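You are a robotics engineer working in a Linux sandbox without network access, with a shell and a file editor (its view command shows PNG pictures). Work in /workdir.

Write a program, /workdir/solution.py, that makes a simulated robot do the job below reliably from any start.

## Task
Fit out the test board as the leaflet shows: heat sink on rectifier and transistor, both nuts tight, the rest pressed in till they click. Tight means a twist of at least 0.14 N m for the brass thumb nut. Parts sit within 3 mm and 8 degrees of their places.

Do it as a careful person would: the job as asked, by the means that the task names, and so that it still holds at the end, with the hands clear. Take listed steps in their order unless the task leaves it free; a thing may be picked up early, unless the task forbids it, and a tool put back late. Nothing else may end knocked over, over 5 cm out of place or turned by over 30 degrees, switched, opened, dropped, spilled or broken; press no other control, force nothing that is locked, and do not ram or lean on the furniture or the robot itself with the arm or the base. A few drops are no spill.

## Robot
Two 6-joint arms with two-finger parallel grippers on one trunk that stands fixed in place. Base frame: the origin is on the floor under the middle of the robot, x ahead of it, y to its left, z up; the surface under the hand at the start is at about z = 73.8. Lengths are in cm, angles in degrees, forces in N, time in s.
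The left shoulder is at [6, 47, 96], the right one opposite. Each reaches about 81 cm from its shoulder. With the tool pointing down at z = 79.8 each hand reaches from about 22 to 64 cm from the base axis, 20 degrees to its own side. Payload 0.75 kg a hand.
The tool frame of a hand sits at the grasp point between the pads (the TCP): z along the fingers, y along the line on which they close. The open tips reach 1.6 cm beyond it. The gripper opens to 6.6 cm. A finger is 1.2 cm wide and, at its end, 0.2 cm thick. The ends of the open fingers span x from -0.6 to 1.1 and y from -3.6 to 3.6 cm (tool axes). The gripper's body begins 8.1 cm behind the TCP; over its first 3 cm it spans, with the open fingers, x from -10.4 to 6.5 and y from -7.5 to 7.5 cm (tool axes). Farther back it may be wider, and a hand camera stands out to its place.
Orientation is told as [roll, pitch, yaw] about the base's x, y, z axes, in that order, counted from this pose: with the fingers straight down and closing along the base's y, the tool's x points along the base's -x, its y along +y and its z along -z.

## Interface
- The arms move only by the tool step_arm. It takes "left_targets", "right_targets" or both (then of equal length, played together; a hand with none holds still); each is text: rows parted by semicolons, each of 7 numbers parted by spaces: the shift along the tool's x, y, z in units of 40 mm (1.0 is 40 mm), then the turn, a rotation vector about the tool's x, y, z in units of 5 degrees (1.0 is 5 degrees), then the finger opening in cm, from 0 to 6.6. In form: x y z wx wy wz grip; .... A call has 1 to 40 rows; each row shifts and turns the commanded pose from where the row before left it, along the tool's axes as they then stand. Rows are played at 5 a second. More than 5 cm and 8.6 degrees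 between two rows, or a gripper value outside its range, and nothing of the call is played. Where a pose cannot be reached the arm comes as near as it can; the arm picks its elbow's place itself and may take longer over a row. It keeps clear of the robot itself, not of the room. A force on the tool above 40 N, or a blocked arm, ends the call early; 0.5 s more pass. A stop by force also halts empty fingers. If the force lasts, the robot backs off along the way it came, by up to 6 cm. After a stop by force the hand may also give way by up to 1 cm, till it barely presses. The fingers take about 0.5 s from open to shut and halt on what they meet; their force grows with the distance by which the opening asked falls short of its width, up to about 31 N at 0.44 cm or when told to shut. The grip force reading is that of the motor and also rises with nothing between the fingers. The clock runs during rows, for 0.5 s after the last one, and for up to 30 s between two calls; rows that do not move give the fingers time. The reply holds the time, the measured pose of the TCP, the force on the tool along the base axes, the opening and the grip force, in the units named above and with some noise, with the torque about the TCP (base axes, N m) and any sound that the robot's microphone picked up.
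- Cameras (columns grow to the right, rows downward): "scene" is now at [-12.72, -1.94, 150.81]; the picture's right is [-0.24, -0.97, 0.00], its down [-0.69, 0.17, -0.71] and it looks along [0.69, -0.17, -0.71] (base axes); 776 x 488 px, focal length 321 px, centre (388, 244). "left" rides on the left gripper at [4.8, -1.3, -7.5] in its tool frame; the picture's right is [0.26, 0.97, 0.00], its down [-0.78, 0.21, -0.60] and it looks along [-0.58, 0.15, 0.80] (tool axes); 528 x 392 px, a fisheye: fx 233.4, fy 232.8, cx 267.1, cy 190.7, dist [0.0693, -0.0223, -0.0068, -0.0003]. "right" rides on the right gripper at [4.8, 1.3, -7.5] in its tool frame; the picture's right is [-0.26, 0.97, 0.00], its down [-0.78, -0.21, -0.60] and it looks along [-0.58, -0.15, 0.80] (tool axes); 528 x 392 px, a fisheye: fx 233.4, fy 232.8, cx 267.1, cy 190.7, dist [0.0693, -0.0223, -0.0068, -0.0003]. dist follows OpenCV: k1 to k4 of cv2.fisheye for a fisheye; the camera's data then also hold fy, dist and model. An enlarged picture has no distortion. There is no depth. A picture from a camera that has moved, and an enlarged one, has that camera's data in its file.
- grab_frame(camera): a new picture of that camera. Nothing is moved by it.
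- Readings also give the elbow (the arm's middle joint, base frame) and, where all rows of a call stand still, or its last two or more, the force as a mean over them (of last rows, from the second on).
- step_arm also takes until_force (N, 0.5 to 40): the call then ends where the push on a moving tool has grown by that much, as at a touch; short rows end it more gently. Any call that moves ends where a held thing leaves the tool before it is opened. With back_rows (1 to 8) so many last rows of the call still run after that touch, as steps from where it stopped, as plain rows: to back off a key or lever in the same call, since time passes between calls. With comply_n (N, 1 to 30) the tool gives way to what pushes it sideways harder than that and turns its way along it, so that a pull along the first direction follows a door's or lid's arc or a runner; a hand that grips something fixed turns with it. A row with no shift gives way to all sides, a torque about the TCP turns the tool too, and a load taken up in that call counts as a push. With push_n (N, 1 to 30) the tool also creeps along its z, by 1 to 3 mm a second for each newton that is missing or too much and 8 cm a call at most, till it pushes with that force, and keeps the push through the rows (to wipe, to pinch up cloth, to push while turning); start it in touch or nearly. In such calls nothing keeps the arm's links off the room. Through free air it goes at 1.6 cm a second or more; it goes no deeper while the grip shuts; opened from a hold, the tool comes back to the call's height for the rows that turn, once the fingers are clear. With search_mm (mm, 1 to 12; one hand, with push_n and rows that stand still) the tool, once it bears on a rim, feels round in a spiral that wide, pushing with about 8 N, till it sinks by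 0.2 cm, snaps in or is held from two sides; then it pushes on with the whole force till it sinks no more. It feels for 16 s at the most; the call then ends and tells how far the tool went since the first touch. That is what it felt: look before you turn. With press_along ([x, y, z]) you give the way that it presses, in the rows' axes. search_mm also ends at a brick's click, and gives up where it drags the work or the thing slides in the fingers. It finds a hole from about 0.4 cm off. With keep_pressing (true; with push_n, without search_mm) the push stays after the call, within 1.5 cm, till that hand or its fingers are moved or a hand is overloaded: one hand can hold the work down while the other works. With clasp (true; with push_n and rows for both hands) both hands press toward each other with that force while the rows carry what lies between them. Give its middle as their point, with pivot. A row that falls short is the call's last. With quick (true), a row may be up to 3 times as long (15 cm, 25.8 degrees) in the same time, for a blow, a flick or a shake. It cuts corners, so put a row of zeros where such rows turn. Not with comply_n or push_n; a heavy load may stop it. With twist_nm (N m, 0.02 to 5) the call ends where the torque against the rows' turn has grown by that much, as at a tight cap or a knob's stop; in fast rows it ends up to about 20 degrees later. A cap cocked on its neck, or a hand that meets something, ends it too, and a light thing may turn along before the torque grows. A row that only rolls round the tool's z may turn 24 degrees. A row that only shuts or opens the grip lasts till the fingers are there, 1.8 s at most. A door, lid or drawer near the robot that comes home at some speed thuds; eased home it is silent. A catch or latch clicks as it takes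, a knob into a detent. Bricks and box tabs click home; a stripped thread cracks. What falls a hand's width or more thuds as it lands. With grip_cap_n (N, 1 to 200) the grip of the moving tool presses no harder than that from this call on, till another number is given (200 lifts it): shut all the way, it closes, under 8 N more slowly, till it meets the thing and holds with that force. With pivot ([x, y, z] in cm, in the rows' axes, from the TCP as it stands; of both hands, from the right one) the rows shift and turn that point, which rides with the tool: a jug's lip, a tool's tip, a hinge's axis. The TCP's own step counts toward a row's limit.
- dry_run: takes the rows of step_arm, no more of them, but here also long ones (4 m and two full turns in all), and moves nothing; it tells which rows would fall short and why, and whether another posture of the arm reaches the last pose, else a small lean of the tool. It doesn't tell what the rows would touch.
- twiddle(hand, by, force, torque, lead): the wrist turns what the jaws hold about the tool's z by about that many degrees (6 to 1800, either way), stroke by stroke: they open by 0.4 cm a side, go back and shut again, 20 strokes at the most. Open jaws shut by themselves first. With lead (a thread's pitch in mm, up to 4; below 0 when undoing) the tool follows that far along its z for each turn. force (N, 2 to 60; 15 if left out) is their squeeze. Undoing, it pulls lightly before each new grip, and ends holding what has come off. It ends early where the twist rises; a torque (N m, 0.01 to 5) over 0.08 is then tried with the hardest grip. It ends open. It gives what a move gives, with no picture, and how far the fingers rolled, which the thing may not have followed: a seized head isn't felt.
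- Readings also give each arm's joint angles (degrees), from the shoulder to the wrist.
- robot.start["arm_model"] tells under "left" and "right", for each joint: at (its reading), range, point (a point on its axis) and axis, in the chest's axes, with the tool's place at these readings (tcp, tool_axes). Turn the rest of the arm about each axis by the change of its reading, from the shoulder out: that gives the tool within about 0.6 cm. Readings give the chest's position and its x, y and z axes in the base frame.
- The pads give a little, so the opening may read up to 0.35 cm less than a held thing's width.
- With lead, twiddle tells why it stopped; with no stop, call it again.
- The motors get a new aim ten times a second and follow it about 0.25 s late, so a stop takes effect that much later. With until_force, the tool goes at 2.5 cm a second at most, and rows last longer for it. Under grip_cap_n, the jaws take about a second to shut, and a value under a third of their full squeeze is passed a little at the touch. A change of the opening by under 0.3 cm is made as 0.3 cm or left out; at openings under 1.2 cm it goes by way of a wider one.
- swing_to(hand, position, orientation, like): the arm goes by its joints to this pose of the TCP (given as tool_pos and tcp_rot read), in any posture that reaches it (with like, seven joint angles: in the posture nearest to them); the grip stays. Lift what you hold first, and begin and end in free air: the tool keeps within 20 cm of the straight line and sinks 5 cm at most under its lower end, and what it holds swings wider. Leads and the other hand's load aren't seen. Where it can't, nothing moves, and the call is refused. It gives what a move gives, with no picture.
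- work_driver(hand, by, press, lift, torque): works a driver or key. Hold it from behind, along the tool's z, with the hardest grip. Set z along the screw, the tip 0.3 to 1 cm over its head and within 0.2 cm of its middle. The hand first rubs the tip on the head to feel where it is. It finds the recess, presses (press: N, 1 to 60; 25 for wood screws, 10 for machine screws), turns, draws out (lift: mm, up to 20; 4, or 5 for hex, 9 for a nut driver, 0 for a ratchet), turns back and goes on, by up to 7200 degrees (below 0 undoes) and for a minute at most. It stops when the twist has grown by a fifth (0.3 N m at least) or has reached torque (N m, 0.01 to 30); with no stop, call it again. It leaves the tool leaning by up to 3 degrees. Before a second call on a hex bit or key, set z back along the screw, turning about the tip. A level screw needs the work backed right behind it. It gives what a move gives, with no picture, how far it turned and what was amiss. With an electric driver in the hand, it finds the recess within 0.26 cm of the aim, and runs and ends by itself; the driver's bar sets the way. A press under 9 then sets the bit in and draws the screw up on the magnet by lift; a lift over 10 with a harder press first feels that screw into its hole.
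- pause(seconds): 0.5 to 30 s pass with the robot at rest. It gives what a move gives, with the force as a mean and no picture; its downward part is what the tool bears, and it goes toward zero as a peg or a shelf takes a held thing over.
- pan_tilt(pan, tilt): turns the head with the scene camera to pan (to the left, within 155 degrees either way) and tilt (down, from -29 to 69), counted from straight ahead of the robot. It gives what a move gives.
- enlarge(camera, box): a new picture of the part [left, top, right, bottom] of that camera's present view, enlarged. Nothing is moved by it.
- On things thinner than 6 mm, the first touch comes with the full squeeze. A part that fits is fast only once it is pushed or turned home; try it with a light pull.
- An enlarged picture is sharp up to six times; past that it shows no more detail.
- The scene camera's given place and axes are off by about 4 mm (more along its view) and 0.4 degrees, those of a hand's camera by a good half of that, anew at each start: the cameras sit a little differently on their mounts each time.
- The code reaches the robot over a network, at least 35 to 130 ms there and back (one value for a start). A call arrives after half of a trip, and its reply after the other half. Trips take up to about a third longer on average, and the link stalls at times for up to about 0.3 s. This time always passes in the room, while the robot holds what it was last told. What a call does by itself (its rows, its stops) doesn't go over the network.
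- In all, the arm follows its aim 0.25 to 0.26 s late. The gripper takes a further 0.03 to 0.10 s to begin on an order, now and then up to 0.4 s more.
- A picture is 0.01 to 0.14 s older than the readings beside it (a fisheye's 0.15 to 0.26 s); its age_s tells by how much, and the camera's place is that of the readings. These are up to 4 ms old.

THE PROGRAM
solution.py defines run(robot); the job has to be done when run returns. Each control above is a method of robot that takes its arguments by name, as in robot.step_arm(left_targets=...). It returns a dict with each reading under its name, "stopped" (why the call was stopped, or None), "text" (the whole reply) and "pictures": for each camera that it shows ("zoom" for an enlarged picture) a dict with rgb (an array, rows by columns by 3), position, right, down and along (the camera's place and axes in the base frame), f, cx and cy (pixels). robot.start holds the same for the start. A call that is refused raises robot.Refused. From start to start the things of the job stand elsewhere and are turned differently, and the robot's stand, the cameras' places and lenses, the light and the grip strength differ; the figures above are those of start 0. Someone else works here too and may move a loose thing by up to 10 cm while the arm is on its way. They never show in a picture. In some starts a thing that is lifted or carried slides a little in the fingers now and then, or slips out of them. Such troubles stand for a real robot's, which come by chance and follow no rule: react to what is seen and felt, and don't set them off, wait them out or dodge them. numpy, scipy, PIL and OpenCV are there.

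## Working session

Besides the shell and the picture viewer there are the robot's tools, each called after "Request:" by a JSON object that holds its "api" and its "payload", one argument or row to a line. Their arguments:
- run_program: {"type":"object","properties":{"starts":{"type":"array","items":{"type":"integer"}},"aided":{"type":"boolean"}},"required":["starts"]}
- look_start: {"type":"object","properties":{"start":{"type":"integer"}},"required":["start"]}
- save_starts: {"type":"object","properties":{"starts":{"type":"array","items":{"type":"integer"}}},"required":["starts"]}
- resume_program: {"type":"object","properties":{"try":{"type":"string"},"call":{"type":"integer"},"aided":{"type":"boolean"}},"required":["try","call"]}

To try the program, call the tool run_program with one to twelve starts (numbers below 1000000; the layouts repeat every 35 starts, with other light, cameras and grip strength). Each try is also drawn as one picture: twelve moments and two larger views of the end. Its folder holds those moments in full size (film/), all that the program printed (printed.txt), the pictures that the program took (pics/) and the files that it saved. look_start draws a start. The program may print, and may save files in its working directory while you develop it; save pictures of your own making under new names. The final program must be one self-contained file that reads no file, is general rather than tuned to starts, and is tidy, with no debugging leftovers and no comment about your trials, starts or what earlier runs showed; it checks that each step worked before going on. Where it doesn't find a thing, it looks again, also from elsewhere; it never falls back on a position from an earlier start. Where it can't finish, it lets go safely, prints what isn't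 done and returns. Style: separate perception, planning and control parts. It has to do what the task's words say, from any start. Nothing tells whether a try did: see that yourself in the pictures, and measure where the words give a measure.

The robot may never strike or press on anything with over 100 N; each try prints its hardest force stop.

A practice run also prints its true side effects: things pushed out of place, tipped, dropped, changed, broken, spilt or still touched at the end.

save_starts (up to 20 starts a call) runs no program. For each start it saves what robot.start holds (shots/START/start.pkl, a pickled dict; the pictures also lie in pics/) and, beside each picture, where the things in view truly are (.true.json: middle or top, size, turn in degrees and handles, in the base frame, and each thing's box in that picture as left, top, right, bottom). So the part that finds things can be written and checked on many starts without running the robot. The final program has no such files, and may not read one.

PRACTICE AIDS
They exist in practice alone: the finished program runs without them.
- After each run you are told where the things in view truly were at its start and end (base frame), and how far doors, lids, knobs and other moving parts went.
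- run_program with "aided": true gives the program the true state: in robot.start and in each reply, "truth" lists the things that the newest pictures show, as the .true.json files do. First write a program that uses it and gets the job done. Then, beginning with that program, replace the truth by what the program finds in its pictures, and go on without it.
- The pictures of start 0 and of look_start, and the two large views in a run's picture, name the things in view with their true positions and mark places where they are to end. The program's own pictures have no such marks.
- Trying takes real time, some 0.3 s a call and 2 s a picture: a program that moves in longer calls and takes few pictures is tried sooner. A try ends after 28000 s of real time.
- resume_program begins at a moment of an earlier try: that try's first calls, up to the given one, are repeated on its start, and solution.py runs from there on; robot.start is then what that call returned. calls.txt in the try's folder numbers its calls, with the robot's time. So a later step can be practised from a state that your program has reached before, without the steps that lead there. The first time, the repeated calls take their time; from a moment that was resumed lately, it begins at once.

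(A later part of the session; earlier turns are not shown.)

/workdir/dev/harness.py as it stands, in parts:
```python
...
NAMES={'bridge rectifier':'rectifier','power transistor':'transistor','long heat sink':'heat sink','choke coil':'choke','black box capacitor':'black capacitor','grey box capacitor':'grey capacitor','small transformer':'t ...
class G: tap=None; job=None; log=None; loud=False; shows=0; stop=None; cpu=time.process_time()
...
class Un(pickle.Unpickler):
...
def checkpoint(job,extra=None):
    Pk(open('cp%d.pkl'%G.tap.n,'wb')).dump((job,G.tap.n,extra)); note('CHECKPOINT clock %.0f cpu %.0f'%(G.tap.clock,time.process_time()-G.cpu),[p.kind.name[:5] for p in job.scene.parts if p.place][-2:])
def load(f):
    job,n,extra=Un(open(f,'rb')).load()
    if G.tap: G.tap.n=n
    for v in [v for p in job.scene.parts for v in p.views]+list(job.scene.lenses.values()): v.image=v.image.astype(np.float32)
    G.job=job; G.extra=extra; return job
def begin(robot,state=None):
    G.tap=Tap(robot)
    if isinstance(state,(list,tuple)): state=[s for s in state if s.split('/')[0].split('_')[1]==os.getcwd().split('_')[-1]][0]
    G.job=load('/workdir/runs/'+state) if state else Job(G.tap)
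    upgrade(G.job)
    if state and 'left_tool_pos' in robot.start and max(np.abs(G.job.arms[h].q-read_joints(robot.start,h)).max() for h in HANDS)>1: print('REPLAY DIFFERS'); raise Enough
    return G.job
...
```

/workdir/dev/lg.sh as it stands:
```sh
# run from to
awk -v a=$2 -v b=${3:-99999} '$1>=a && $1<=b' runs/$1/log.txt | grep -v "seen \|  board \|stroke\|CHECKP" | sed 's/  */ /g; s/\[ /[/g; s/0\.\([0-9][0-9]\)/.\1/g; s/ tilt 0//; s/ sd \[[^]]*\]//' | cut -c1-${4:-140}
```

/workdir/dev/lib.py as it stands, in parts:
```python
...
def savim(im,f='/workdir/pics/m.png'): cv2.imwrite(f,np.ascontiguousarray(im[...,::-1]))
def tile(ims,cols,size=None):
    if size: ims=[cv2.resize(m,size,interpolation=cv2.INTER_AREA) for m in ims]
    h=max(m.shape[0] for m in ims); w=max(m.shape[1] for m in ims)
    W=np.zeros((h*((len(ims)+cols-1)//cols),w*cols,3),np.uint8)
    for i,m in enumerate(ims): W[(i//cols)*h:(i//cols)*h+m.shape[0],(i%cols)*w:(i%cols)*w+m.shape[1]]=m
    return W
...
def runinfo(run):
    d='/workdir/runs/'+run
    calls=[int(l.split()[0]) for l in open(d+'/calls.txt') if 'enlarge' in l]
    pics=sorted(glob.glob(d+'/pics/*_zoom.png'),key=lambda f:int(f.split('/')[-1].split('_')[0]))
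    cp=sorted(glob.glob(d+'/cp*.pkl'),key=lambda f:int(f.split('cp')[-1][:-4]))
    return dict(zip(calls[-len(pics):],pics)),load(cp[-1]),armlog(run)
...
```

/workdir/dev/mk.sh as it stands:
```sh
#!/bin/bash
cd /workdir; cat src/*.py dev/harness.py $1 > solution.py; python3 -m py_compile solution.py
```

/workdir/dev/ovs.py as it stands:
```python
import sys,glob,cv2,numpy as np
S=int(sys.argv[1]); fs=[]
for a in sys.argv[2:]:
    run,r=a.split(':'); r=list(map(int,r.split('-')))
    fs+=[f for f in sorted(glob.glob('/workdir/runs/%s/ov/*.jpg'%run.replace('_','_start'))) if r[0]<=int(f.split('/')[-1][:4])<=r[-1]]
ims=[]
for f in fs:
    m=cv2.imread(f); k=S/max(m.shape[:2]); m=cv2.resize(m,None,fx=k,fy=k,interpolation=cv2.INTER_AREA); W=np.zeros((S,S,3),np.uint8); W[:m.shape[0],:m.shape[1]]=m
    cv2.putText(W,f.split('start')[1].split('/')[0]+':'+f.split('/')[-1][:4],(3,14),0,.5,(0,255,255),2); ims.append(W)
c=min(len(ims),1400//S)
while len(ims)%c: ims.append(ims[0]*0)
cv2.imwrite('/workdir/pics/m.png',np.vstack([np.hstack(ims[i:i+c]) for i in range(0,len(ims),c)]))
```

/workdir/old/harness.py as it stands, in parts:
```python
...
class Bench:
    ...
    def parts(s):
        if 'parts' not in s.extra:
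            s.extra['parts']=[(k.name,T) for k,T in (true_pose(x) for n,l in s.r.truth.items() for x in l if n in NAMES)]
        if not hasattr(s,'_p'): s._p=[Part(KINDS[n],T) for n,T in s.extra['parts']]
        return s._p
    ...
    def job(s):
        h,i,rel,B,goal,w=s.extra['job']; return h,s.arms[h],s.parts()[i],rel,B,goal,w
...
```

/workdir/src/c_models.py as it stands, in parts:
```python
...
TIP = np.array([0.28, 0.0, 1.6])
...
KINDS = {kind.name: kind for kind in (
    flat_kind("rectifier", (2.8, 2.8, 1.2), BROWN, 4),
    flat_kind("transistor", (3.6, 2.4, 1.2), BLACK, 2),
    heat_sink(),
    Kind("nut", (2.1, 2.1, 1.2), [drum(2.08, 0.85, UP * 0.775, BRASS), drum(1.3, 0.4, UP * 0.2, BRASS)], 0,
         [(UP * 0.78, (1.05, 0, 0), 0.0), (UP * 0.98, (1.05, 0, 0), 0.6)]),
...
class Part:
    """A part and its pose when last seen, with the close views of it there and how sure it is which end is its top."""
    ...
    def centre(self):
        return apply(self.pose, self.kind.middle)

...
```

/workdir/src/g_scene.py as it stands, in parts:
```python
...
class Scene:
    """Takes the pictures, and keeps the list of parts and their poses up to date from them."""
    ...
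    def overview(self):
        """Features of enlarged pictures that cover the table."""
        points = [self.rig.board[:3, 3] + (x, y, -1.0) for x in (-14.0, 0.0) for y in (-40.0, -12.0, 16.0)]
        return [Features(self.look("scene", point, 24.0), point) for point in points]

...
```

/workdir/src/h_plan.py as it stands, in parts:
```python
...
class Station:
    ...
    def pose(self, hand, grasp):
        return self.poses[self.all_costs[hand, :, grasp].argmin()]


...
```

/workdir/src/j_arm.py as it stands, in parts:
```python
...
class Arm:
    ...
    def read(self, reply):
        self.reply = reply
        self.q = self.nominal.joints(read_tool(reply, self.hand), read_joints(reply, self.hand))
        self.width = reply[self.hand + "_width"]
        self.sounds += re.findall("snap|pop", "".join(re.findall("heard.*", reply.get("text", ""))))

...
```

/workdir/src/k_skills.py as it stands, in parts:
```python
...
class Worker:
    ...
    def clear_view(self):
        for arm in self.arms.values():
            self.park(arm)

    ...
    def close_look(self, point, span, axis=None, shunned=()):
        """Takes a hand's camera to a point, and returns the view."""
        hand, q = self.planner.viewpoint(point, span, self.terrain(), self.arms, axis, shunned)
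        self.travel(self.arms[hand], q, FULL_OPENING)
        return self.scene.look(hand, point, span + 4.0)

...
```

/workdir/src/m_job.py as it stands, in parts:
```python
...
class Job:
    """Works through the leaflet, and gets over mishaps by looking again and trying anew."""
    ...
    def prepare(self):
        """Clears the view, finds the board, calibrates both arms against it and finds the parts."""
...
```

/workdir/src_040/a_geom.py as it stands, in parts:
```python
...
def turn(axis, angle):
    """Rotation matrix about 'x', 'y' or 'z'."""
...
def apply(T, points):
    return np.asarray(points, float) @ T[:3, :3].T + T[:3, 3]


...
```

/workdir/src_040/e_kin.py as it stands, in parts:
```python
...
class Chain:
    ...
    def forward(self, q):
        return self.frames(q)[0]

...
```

```bash
cd /workdir && cat > dev/y1.py <<'EOF'
import sys; exec(open('/workdir/dev/lib.py').read())
run=sys.argv[1]; pics,job,log=runinfo(run)
for a in sys.argv[2:]:
    lo,hi=map(int,a.split('-'))
    for r in log:
        if lo<=r['n']<=hi:
            ch=job.rig.chains[r['hand']]
            goal=r['path'][0][-1] if r['path'] is not None else r['cmd'][-1]
            print(r['n'],r['by'],r['hand'],'rows',len(r['cmd']),'q',r['q'].round(1),'dq',r['q']-goal,'tip',apply(ch.forward(r['q']),TIP),'miss',apply(ch.forward(r['q']),TIP)-apply(ch.forward(goal),TIP),'bias',r['bias'][:3],'F',r['F'], 'y',ch.forward(r['q'])[:3,1])
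EOF
OMP_NUM_THREADS=1 python3 dev/y1.py 042_start7 470-475 754-758 770-774 792-799 509-511; python3 dev/ovs.py 400 042_7:474-474 042_7:757-757 042_7:772-772 042_7:795-795
```

```text
470 follow right rows 27 q [  6.70 -22.20 114.40   0.80  85.70   5.00] dq [-0.20  0.03 -0.09 -0.14  0.13 -0.15] tip [ 29.73 -44.14 103.44] miss [ 0.01 -0.14  0.04] bias [ 0.00 -0.00 -0.00] F [0.3, 0.1, -1.0] y [ 0.00  1.00 -0.00]
473 follow left rows 30 q [  52.00   59.70   55.00   35.20   90.40 -130.10] dq [-0.03  0.23  0.59  0.29 -0.43 -0.06] tip [25.56  1.61 76.76] miss [-0.18  0.12 -0.41] bias [0.00 0.00 0.00] F [7.0, -8.6, -3.6] y [ 0.01 -1.00 -0.00]
475 follow left rows 11 q [  51.80   60.90   55.30   34.90   88.40 -131.50] dq [-0.02 -0.35 -0.57 -0.08  0.37  0.00] tip [25.78  1.63 75.26] miss [ 0.22 -0.22  0.53] bias [ 0.11 -0.08  0.30] F [0.4, -0.1, -0.7] y [ 0.01 -1.00  0.01]
754 follow right rows 21 q [  7.00 -22.20 114.30   0.80  85.80   5.40] dq [ 0.16  0.03 -0.15 -0.13  0.18  0.23] tip [ 29.71 -43.98 103.47] miss [-0.01  0.02  0.07] bias [0.00 0.00 0.00] F [-0.4, 0.0, -0.8] y [ 0.00  1.00 -0.00]
756 follow left rows 35 q [  64.30   59.90   46.80   -0.70   57.50 -161.90] dq [ 0.06  0.06 -0.06 -0.04 -0.21 -0.08] tip [ 33.11 -10.48  76.47] miss [-0.02 -0.10 -0.01] bias [0.00 0.00 0.00] F [2.8, -4.6, -0.6] y [-0.79 -0.62  0.00]
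758 follow left rows 8 q [  64.30   60.40   48.20   -0.90   55.40 -161.20] dq [ 0.03 -0.44 -0.21 -0.10  0.36  0.37] tip [ 33.07 -10.25  75.19] miss [ 0.06 -0.13  0.58] bias [0.01 0.07 0.01] F [-4.3, 10.7, 1.7] y [-0.78 -0.62  0.00]
770 follow right rows 21 q [  7.10 -22.00 114.20   1.10  85.80   5.50] dq [ 0.21  0.21 -0.24  0.12  0.19  0.31] tip [ 29.75 -43.86 103.44] miss [0.03 0.14 0.04] bias [-0.00 -0.00  0.00] F [0.0, 0.6, 0.8] y [0.00 1.00 0.00]
771 follow left rows 33 q [ 61.50  60.00  46.40   8.00  58.30 166.40] dq [-0.06  0.20 -0.48  0.18  0.73 -0.07] tip [ 33.17 -10.26  76.47] miss [-0.04  0.07 -0.00] bias [-0.00  0.00 -0.00] F [-1.2, 2.3, 0.7] y [-0.98 -0.22  0.01]
773 follow left rows 8 q [ 61.70  60.40  48.70   7.70  55.10 166.30] dq [-0.03 -0.45  0.41 -0.15 -0.06 -0.12] tip [ 33.08 -10.08  74.94] miss [0.06 0.06 0.26] bias [ 0.03 -0.04 -0.00] F [-4.0, 7.7, 0.7] y [-0.98 -0.22 -0.00]
774 follow left rows 4 q [ 61.70  60.90  48.20   8.10  54.90 166.30] dq [-0.02  0.07 -0.11  0.29 -0.29 -0.11] tip [ 33.03 -10.30  74.71] miss [ 0.00 -0.16  0.02] bias [ 0.01 -0.07 -0.12] F [3.9, -6.4, -0.8] y [-0.98 -0.22  0.00]
792 follow left rows 27 q [  5.40 -22.50 114.20   3.80  87.00   9.20] dq [-0.00 -0.10 -0.45  0.27  0.40 -0.11] tip [ 29.72  43.90 103.68] miss [-0.00 -0.10  0.28] bias [ 0.00  0.00 -0.00] F [1.6, 0.6, 1.2] y [ 0.00  1.00 -0.01]
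794 follow right rows 25 q [ 47.80  34.40 113.30  83.30  28.60  53.10] dq [-0.02  0.09 -0.23 -0.12  0.22  0.22] tip [29.01 -4.83 75.92] miss [0.03 0.10 0.05] bias [-0.00 -0.00 -0.00] F [1.8, 1.9, -1.8] y [ 0.99  0.17 -0.00]
796 follow right rows 9 q [ 47.20  37.00 113.40  88.10  28.70  47.10] dq [-0.30 -0.38  0.35  0.41  0.45 -0.69] tip [29.15 -5.18 74.20] miss [ 0.04 -0.09  0.27] bias [-0.02 -0.07 -0.03] F [-1.5, -6.7, 9.1] y [0.99 0.17 0.00]
797 follow right rows 4 q [ 47.20  37.00 113.10  87.30  28.50  48.00] dq [-0.34 -0.40  0.10 -0.36  0.25  0.23] tip [29.29 -5.17 74.21] miss [ 0.19 -0.09  0.29] bias [-0.04 -0.03 -0.15] F [-1.9, -5.3, 5.3] y [0.99 0.16 0.00]
798 follow right rows 4 q [ 47.30  37.10 113.00  88.00  28.10  47.60] dq [-0.28 -0.31 -0.05  0.31 -0.13 -0.20] tip [29.49 -5.06 74.20] miss [0.38 0.02 0.28] bias [-0.10  0.00 -0.24] F [0.0, -4.2, 5.4] y [0.99 0.16 0.01]
799 follow right rows 4 q [ 47.30  37.10 113.00  87.90  28.10  47.50] dq [-0.26 -0.31 -0.07  0.23 -0.14 -0.28] tip [29.48 -5.05 74.20] miss [0.38 0.03 0.28] bias [-0.20  0.00 -0.31] F [-0.7, -4.4, 7.9] y [0.99 0.16 0.01]
509 follow right rows 16 q [ 58.50  21.50 120.50   1.30  35.80 -36.60] dq [ 0.07 -0.18  0.25  0.34 -0.12 -0.25] tip [ 24.17 -17.29  76.64] miss [-0.15 -0.02  0.03] bias [-0.07  0.01  0.01] F [-0.6, -2.6, -0.1] y [-1.00 -0.05  0.00]
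511 follow right rows 9 q [ 58.50  24.20 120.90   0.40  32.90 -36.00] dq [ 0.13 -1.04  0.18 -0.38  0.96  0.49] tip [ 24.24 -17.56  74.84] miss [-0.06 -0.10  0.58] bias [ 0.02  0.03 -0.01] F [-0.2, 0.0, 2.8] y [-1.00 -0.06 -0.00]
```

View /workdir/pics/m.png

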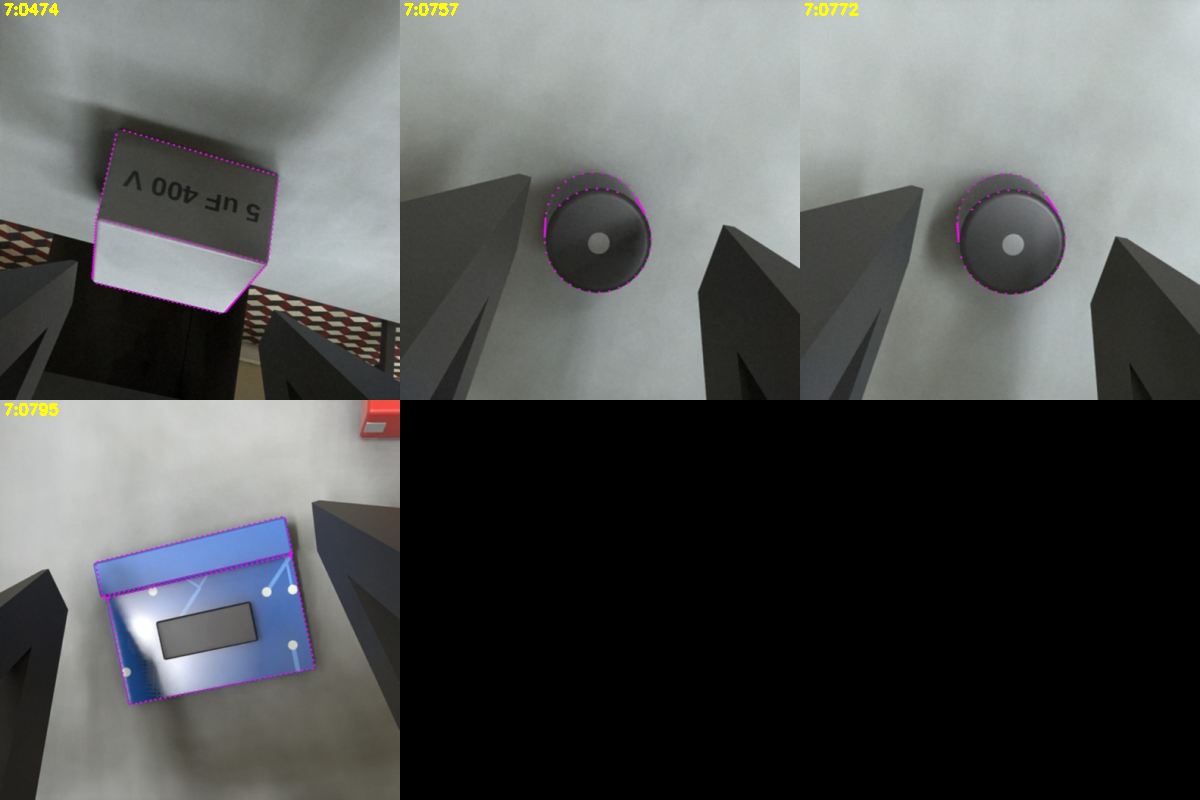

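```bash
cd /workdir && bash dev/lg.sh 042_start4 40 160 200; python3 dev/ovs.py 300 042_4:60-120
```

```text
44 survey: missing []
46 examine rectifier merit .79 sup .97 sure 1.0 [.31 .19 .03] back .00 
46 flat .96 tilt 2.0 False true [-5.90 -32.40 -1.76] yaw -138
46 plan rectifier right stage cost 3.3 w 2.8 lean 0 0 room 17 16
48 examine rectifier merit .53 sup .92 sure 1.0 [-.12 .02 .12] back .96 
48 flat .91 tilt 1.5 False true [-5.90 -32.40 -1.76] yaw -138
50 arrive [-.05 .05 .08] [-.11 .03 -.06]
51 width 8.0 2.74 2.8 8.2
52 width 200.0 2.66 2.8 32.2
54 in hand [-.11 .01 -.09 -.03 .19 .11] sup .97 len 10.5
55 put down [.22 .22 -.03]
59 examine rectifier merit .54 sup .91 sure 1.0 [.06 .00 -.06] back .00 
59 flat .91 tilt 2.4 False true [-23.00 -11.50 -1.76] yaw 180
59 plan rectifier left final cost 1.8 w 2.8 lean 20 20 room 20 11
63 examine rectifier merit .72 sup .97 sure 1.0 [-.16 -.04 .06] back .91 
63 flat .97 tilt 3.5 False true [-23.00 -11.50 -1.76] yaw 180
64 arrive [-.08 -.03 -.01] [.14 -.18 -.10]
65 width 8.0 2.74 2.8 7.6
66 width 200.0 2.66 2.8 31.2
68 in hand [.07 -.01 -.11 -.01 -.10 .03] sup .98 len 7.3
70 in hand [.06 -.02 -.10 -.00 -.11 -.03] sup .97 len 7.3
71 on board rectifier [.02 .01 .08 .11 -.09 -.02] sup .98 len 7.3 true [.00 -.10 1.24] yaw -180
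72 rim [.00 -.45] -> [-.03 .02] z -.11 true [-.10 -.40 .44] yaw 180
73 peck [.00 .00] -> [-.02 .07] drop .29 [-.35 -.22 -.01] true [.00 -.00 .14] yaw 180
74 sink 2.5 [.02 -.06 -.01 .06 -.31 -.35] [] true [.00 -.00 .04] yaw 179
77 <step_arm> stopped in row 5 (left hand): the held thing left the tool; the commanded pose is now the measured one 
77 MISHAP the left arm stopped: stopped in row 5 (left hand): the held thing left the tool; the commanded pose is now the measured one ['advance', 'bring', 'lay', 'release', 'rise', 'follow', '_play2'
89 survey: missing []
91 examine rectifier merit .65 sup .94 sure 1.0 [.65 .16 .01] back .00 
91 flat .92 tilt 1.6 False true [.00 -.00 .04] yaw 180
91 plan rectifier left final cost 1.9 w 2.8 lean 20 20 room 14 10
93 examine rectifier merit .51 sup .84 sure 1.0 [-.39 -.33 .01] back .58 
93 flat .49 tilt 6.6 True true [.00 -.00 .04] yaw 180
93 plan rectifier left final cost 2.2 w 2.8 lean 17 25 room 10 13
95 examine rectifier merit .53 sup .82 sure 1.0 [.14 .04 .08] back .57 
95 flat .67 tilt 6.8 True true [.00 -.00 .04] yaw 180
96 arrive [.03 .05 -.08] [-.11 -.09 -.06]
97 width 8.0 0.0 2.8 12.4
98 MISHAP the fingers closed to 0.0 cm on the rectifier ['advance', 'bring', 'pick']
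106 survey: missing []
108 examine rectifier merit .63 sup .94 sure 1.0 [.65 .19 -.00] back .00 
108 flat .92 tilt 1.3 False true [.00 -.00 .04] yaw 180
108 plan rectifier left final cost 2.5 w 2.8 lean 30 30 room 12 8
110 examine rectifier merit .87 sup .99 sure 1.0 [.92 .19 -.17] back .71 
110 flat .99 tilt 1.1 False true [.00 -.00 .04] yaw 180
110 plan rectifier left final cost 2.5 w 2.8 lean 30 30 room 9 8
112 examine rectifier merit .84 sup .99 sure 1.0 [.19 -.11 -.02] back .76 
112 flat .99.1 False true [.00 -.00 .04] yaw 180 tilt 0
114 arrive [.11 -.06 -.00] [-.18 -.38 .13]
115 width 8.0 0.0 2.8 9.4
116 MISHAP the fingers closed to 0.0 cm on the rectifier ['advance', 'bring', 'pick']
125 survey: missing []
127 examine rectifier merit .67 sup .96 sure 1.0 [.63 .17 -.09] back .00 
127 flat .93 tilt 2.3 False true [.00 -.00 .04] yaw 180
127 plan rectifier left final cost 2.6 w 2.8 lean 30 30 room 11 7
129 examine rectifier merit .22 sup .74 sure 1.0 [.54 1.72 -.14] back .62 
129 flat .60 tilt 5.0 True true [.00 -.00 .04] yaw 180
129 plan rectifier left final cost 2.5 w 2.8 lean 22 30 room 13 7
131 examine rectifier merit .31 sup .78 sure 1.0 [-.14 -.28 .08] back .57 
131 flat .59 tilt 6.4 True true [.00 -.00 .04] yaw 180
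132 arrive [-.06 .03 .09] [-.08 .34 .20]
133 width 8.0 0.0 2.8 19.2
134 MISHAP the fingers closed to 0.0 cm on the rectifier ['advance', 'bring', 'pick']
142 survey: missing []
144 examine rectifier merit .67 sup .94 sure 1.0 [.60 .18 -.01] back .00 
144 flat .92 tilt 1.3 False true [.00 -.00 .04] yaw 180
144 plan rectifier left final cost 2.7 w 2.8 lean 40 40 room 21 18
146 examine rectifier merit .22 sup .65 sure 1.0 [-.84 .12 -.01] back .64 
146 flat .65 tilt 1.1 False true [.00 -.00 .04] yaw 180
146 plan rectifier left final cost 2.7 w 2.8 lean 40 40 room 21 18
148 examine rectifier merit .37 sup .83 sure 1.0 [-.62 -.54 .04] back .58 
148 flat .81 tilt 1.8 False true [.00 -.00 .04] yaw 180
148 plan rectifier left final cost 2.7 w 2.8 lean 40 40 room 22 18
150 examine rectifier merit .37 sup .76 sure 1.0 [-.00 .27 -.02] back .75 
150 flat .73 tilt 2.0 False true [.00 -.00 .04] yaw 180
151 arrive [.01 -.05 .02] [.10 -.06 -.02]
152 width 8.0 0.0 2.8 18.5
153 MISHAP the fingers closed to 0.0 cm on the rectifier ['advance', 'bring', 'pick']
```

View /workdir/pics/m.png

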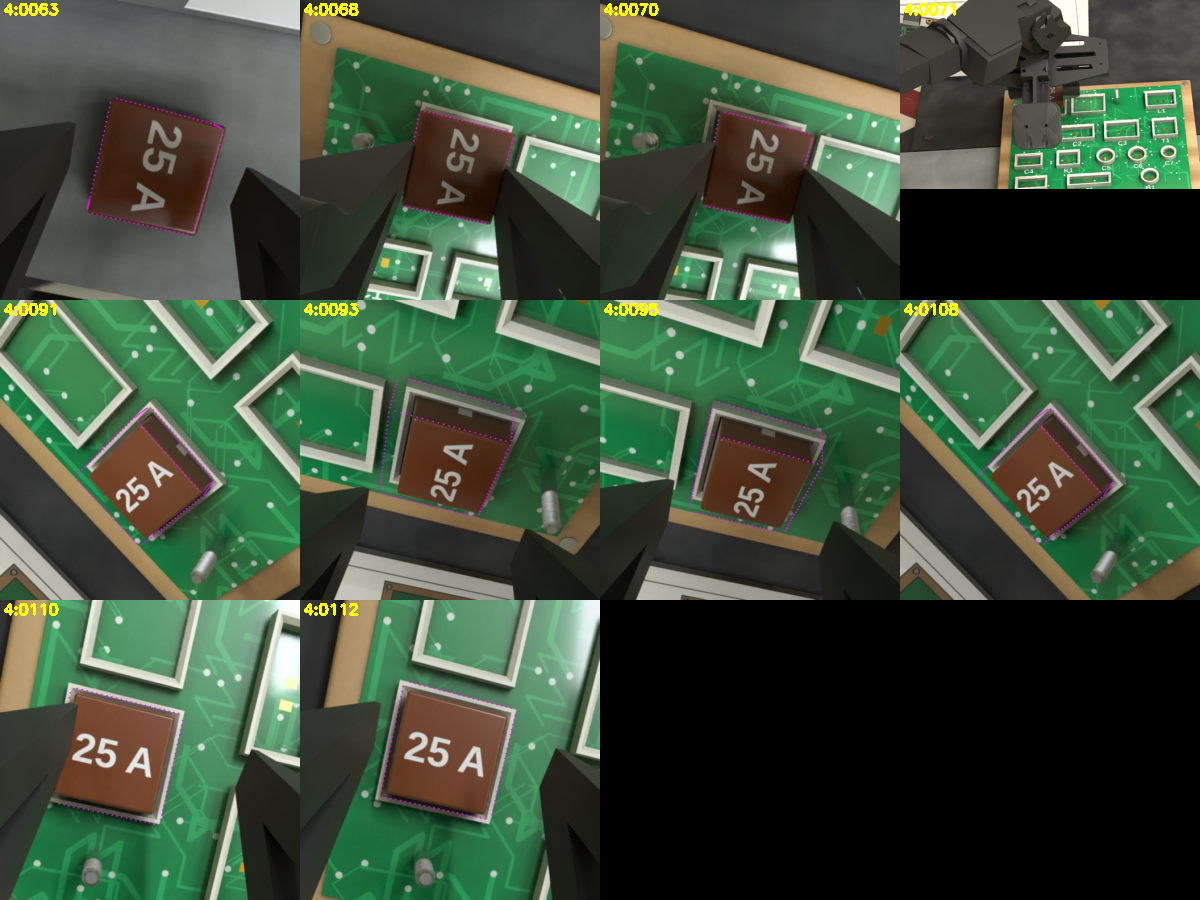

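```bash
cd /workdir && sed -n 72,80p runs/042_start4/calls.txt | cut -c1-250; awk '$1>=570 && $1<=670' runs/042_start18/log.txt | grep -v "  board " | grep -i "black\|surv\|MISH" | cut -c1-200; grep "seen black" runs/042_start18/log.txt | head; python3 dev/ovs.py 400 042_18:585-700
```

```text
72 197.0 s step_arm
73 200.3 s step_arm
74 201.8 s step_arm
75 202.8 s step_arm
76 204.1 s step_arm
77 206.1 s step_arm
78 207.4 s step_arm
79 210.2 s step_arm
80 211.0 s swing_to
576 CHECKPOINT clock 1413 cpu 93 ['trans', 'black']
584 survey: missing ['black capacitor', 'purple can', 'relay']
588 seen black capacitor [47.15 17.68 77.88] 0.27 0.5
590 examine black capacitor merit 0.24 sup 0.90 sure 1.0 [1.80 0.36 0.22] back 0.00 0.27
590 MISHAP the black capacitor isn't where it was seen ['advance', 'bring', 'inspect', '_examine', 'examine']
590 CHECKPOINT clock 1444 cpu 105 ['trans', 'black']
598 survey: missing ['black capacitor', 'purple can', 'relay']
604 survey: missing ['black capacitor', 'purple can', 'relay']
608 seen black capacitor [46.76 19.03 77.99] 0.23 0.0
610 examine black capacitor merit 0.23 sup 0.87 sure 1.0 [ 1.98 -1.31  0.50] back 0.00 0.28
610 MISHAP the black capacitor isn't where it was seen ['advance', 'bring', 'inspect', '_examine', 'examine']
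610 CHECKPOINT clock 1478 cpu 121 ['trans', 'black']
618 survey: missing ['black capacitor', 'purple can', 'relay']
624 survey: missing ['black capacitor', 'purple can', 'relay']
640 seen black capacitor [61.56 -0.05 75.02] 0.23 0.0
642 examine black capacitor merit 0.09 sup 0.36 sure 1.0 [-1.31 -2.11  0.66] back 0.00 0.1
642 MISHAP the black capacitor isn't where it was seen ['advance', 'bring', 'inspect', '_examine', 'examine']
642 CHECKPOINT clock 1546 cpu 145 ['trans', 'black']
650 survey: missing ['black capacitor', 'purple can', 'relay']
656 survey: missing ['black capacitor', 'purple can', 'relay']
666 seen black capacitor [51.39  1.69 75.52] 0.2 0.0
668 examine black capacitor merit 0.08 sup 0.35 sure 0.0 [ 0.49  0.45 -0.64] back 0.00 0.15
668 MISHAP the black capacitor isn't where it was seen ['advance', 'bring', 'inspect', '_examine', 'examine']
668 CHECKPOINT clock 1603 cpu 169 ['trans', 'black']
552 seen black capacitor [34.70 32.35 74.49] 0.38 0.0
588 seen black capacitor [47.15 17.68 77.88] 0.27 0.5
608 seen black capacitor [46.76 19.03 77.99] 0.23 0.0
640 seen black capacitor [61.56 -0.05 75.02] 0.23 0.0
666 seen black capacitor [51.39  1.69 75.52] 0.2 0.0
692 seen black capacitor [52.34  2.18 75.02] 0.21 0.0
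```

View /workdir/pics/m.png

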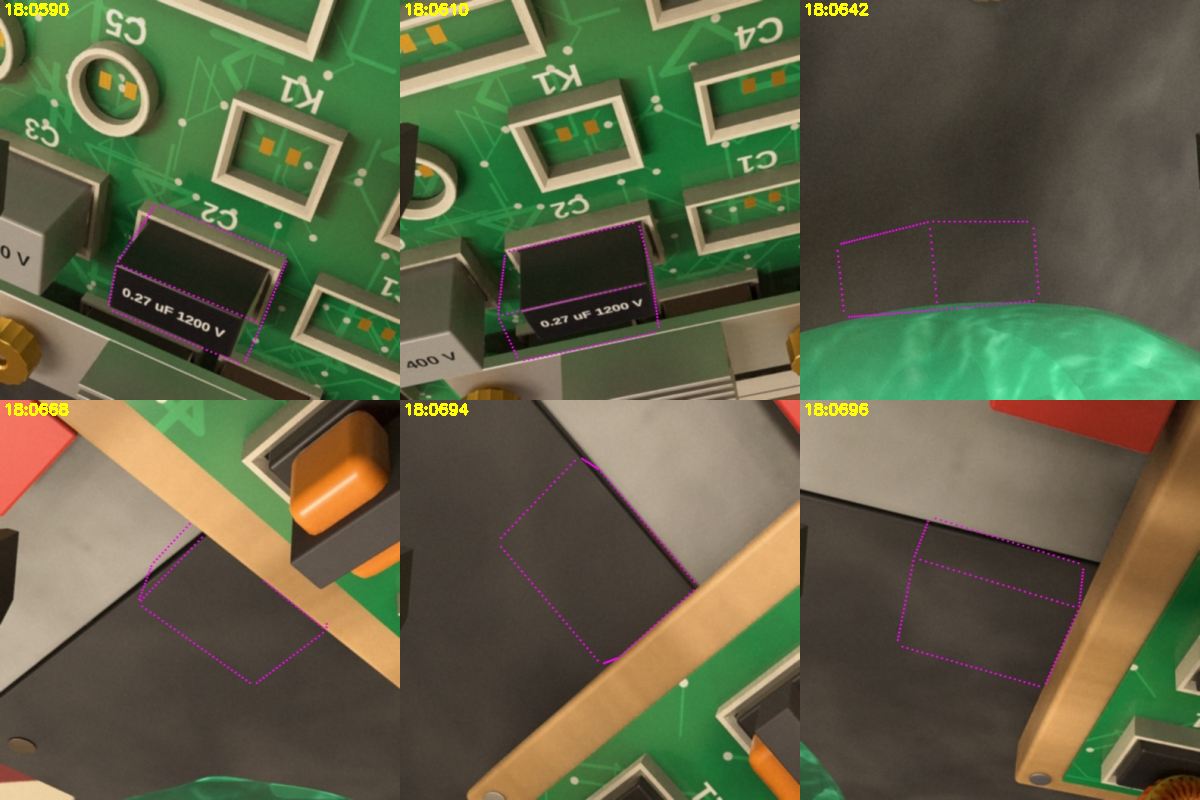

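```bash
cd /workdir && grep -n "survey" runs/042_start*/log.txt | grep -v "\[\]" | cut -c1-150 | head -40; cat > dev/y2.py <<'EOF'
import sys; exec(open('/workdir/dev/lib.py').read())
run=sys.argv[1]; lo,hi=map(int,sys.argv[2].split('-'))
pics,job,log=runinfo(run)
savim(tile([cv2.imread(pics[n])[...,::-1] for n in sorted(pics) if lo<=n<=hi],2,(776,488)))
(w,now)=Un(open(sorted(glob.glob('runs/%s/dump/*'%run))[-1],'rb')).load()
EOF
python3 dev/y2.py 042_start18 579-584; cat runs/042_start18/printed.txt | tail -5; ls runs/042_start18
```

```text
runs/042_start18/log.txt:15:42 survey: missing ['black capacitor', 'black capacitor', 'purple can', 'relay']
runs/042_start18/log.txt:330:552 survey: missing ['black capacitor', 'purple can', 'relay']
runs/042_start18/log.txt:360:584 survey: missing ['black capacitor', 'purple can', 'relay']
runs/042_start18/log.txt:382:598 survey: missing ['black capacitor', 'purple can', 'relay']
runs/042_start18/log.txt:389:604 survey: missing ['black capacitor', 'purple can', 'relay']
runs/042_start18/log.txt:411:618 survey: missing ['black capacitor', 'purple can', 'relay']
runs/042_start18/log.txt:418:624 survey: missing ['black capacitor', 'purple can', 'relay']
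runs/042_start18/log.txt:441:650 survey: missing ['black capacitor', 'purple can', 'relay']
runs/042_start18/log.txt:448:656 survey: missing ['black capacitor', 'purple can', 'relay']
runs/042_start18/log.txt:470:676 survey: missing ['black capacitor', 'purple can', 'relay']
runs/042_start18/log.txt:477:682 survey: missing ['black capacitor', 'purple can', 'relay']
Trouble: the black capacitor isn't where it was seen
Trouble: the black capacitor isn't where it was seen
Trouble: the black capacitor isn't where it was seen
Trouble: the black capacitor isn't where it was seen
end 
arm.pkl
calls.txt
cp102.pkl
cp128.pkl
cp150.pkl
cp175.pkl
cp42.pkl
cp436.pkl
cp476.pkl
cp502.pkl
cp544.pkl
cp576.pkl
cp590.pkl
cp610.pkl
cp642.pkl
cp668.pkl
cp696.pkl
cp78.pkl
dump
film
film.png
log.txt
ov
pics
printed.txt
solution.py
```

View /workdir/pics/m.png

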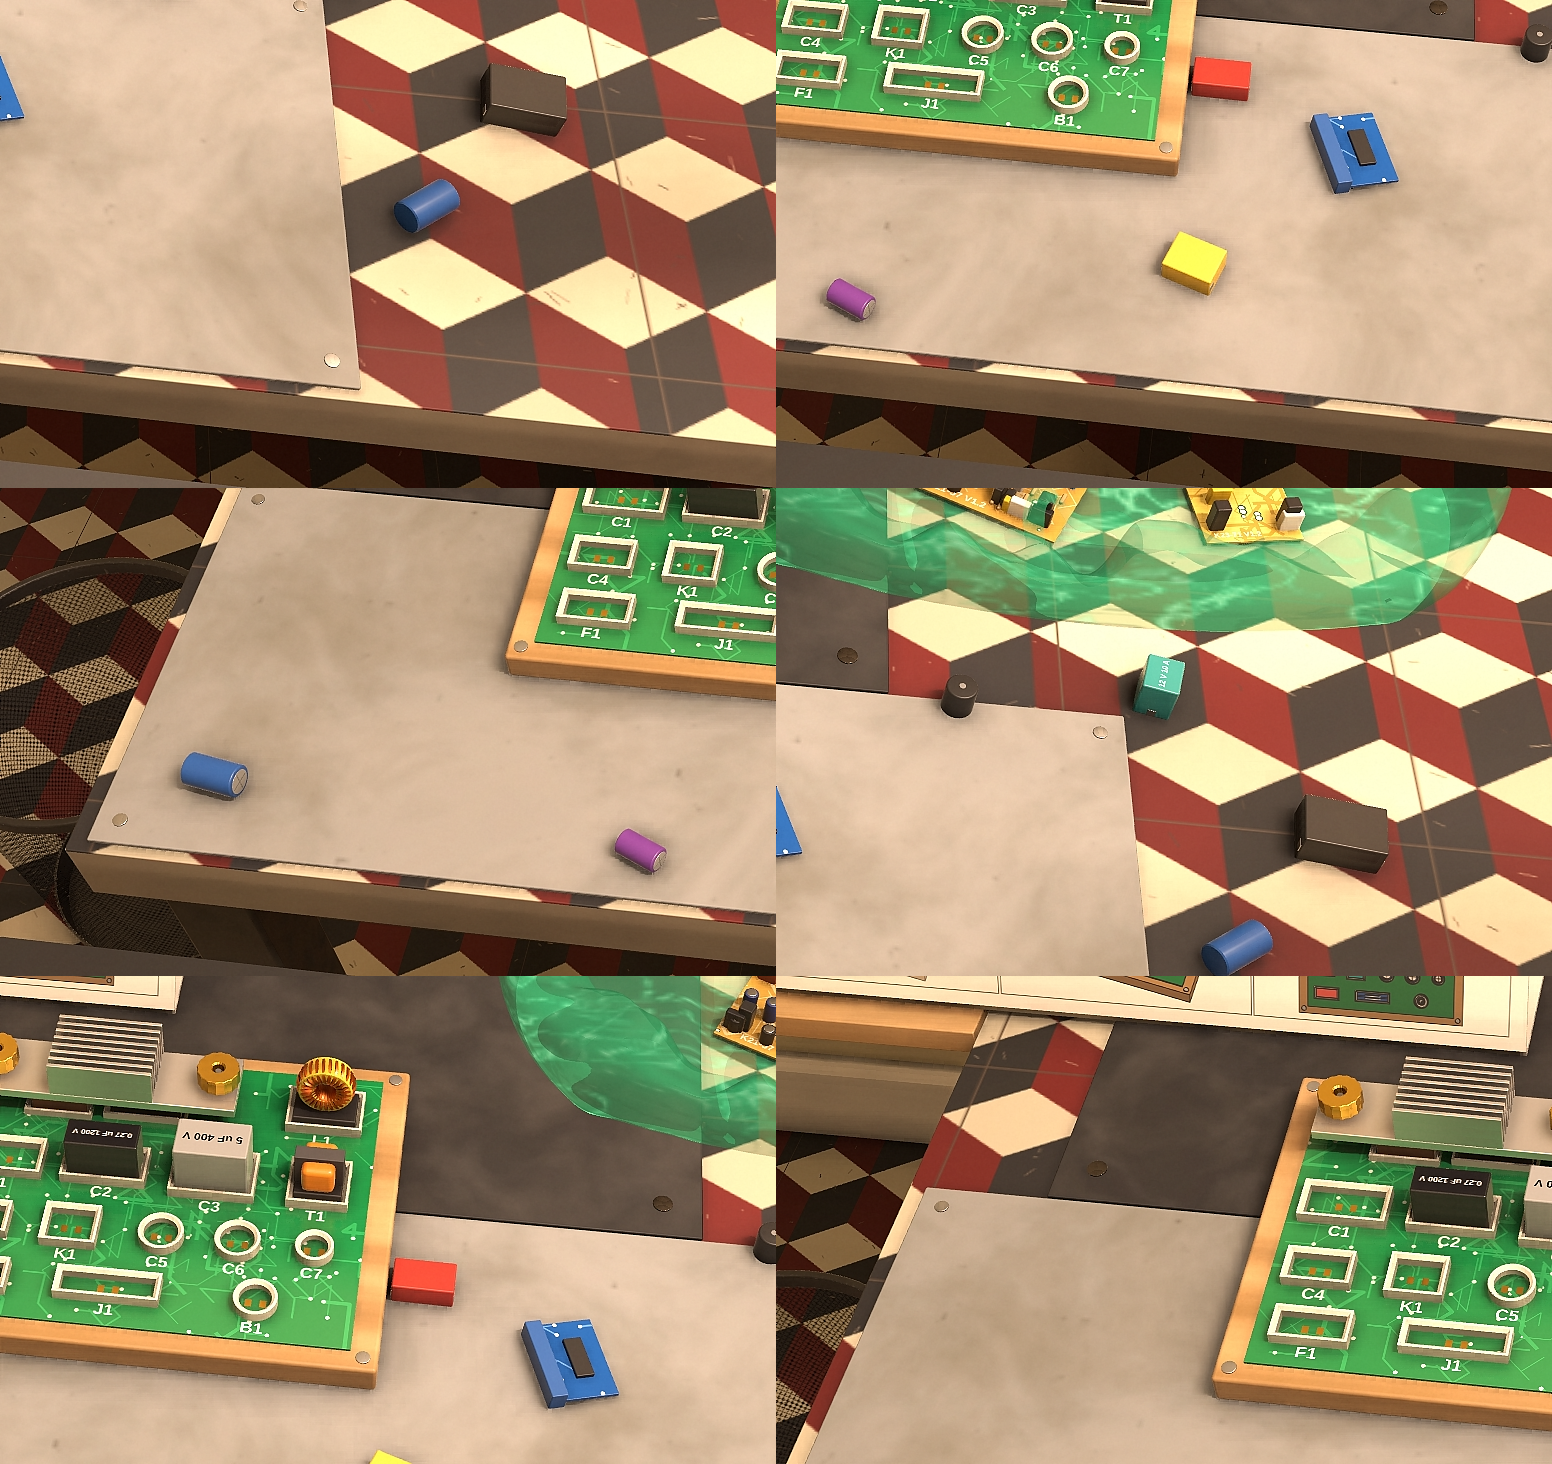

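```bash
cd /workdir && cat > dev/x2.py <<'EOF'
def run(robot):
    job=begin(robot); sc=job.scene; keep=[]; now={}
    look=Scene.look
    def look2(s,camera,point,size):
        v=look(s,camera,point,size); keep.append((v,point))
        for x in G.tap.now: now[(x['name'],tuple(np.round(x['centre'])))]=x
        return v
    Scene.look=look2
    Job.survey=lambda s:None
    job.prepare(); boards=list(keep); keep.clear()
    job.worker.clear_view(); sc.overview(); over=list(keep); keep.clear()
    truths=[x for x in now.values() if x['name'] in NAMES]
    sc.parts=[]
    for x in truths:
        k=KINDS[NAMES[x['name']]]; R=turn('z',x['yaw'])@turn('x',x['tilt']); sc.parts.append(Part(k,pose(R,np.array(x['centre'])-R@k.middle)))
    close=[]
    for p,x in sorted(zip(sc.parts,truths),key=lambda e:e[0].centre[1]):
        try: close.append((x,job.worker.close_look(p.centre,p.kind.span)))
        except Mishap as e: print(e)
    job.worker.clear_view()
    checkpoint(job,dict(boards=boards,over=over,truths=truths,close=close))
EOF
bash dev/mk.sh dev/x2.py
```

```text
(no output)
```

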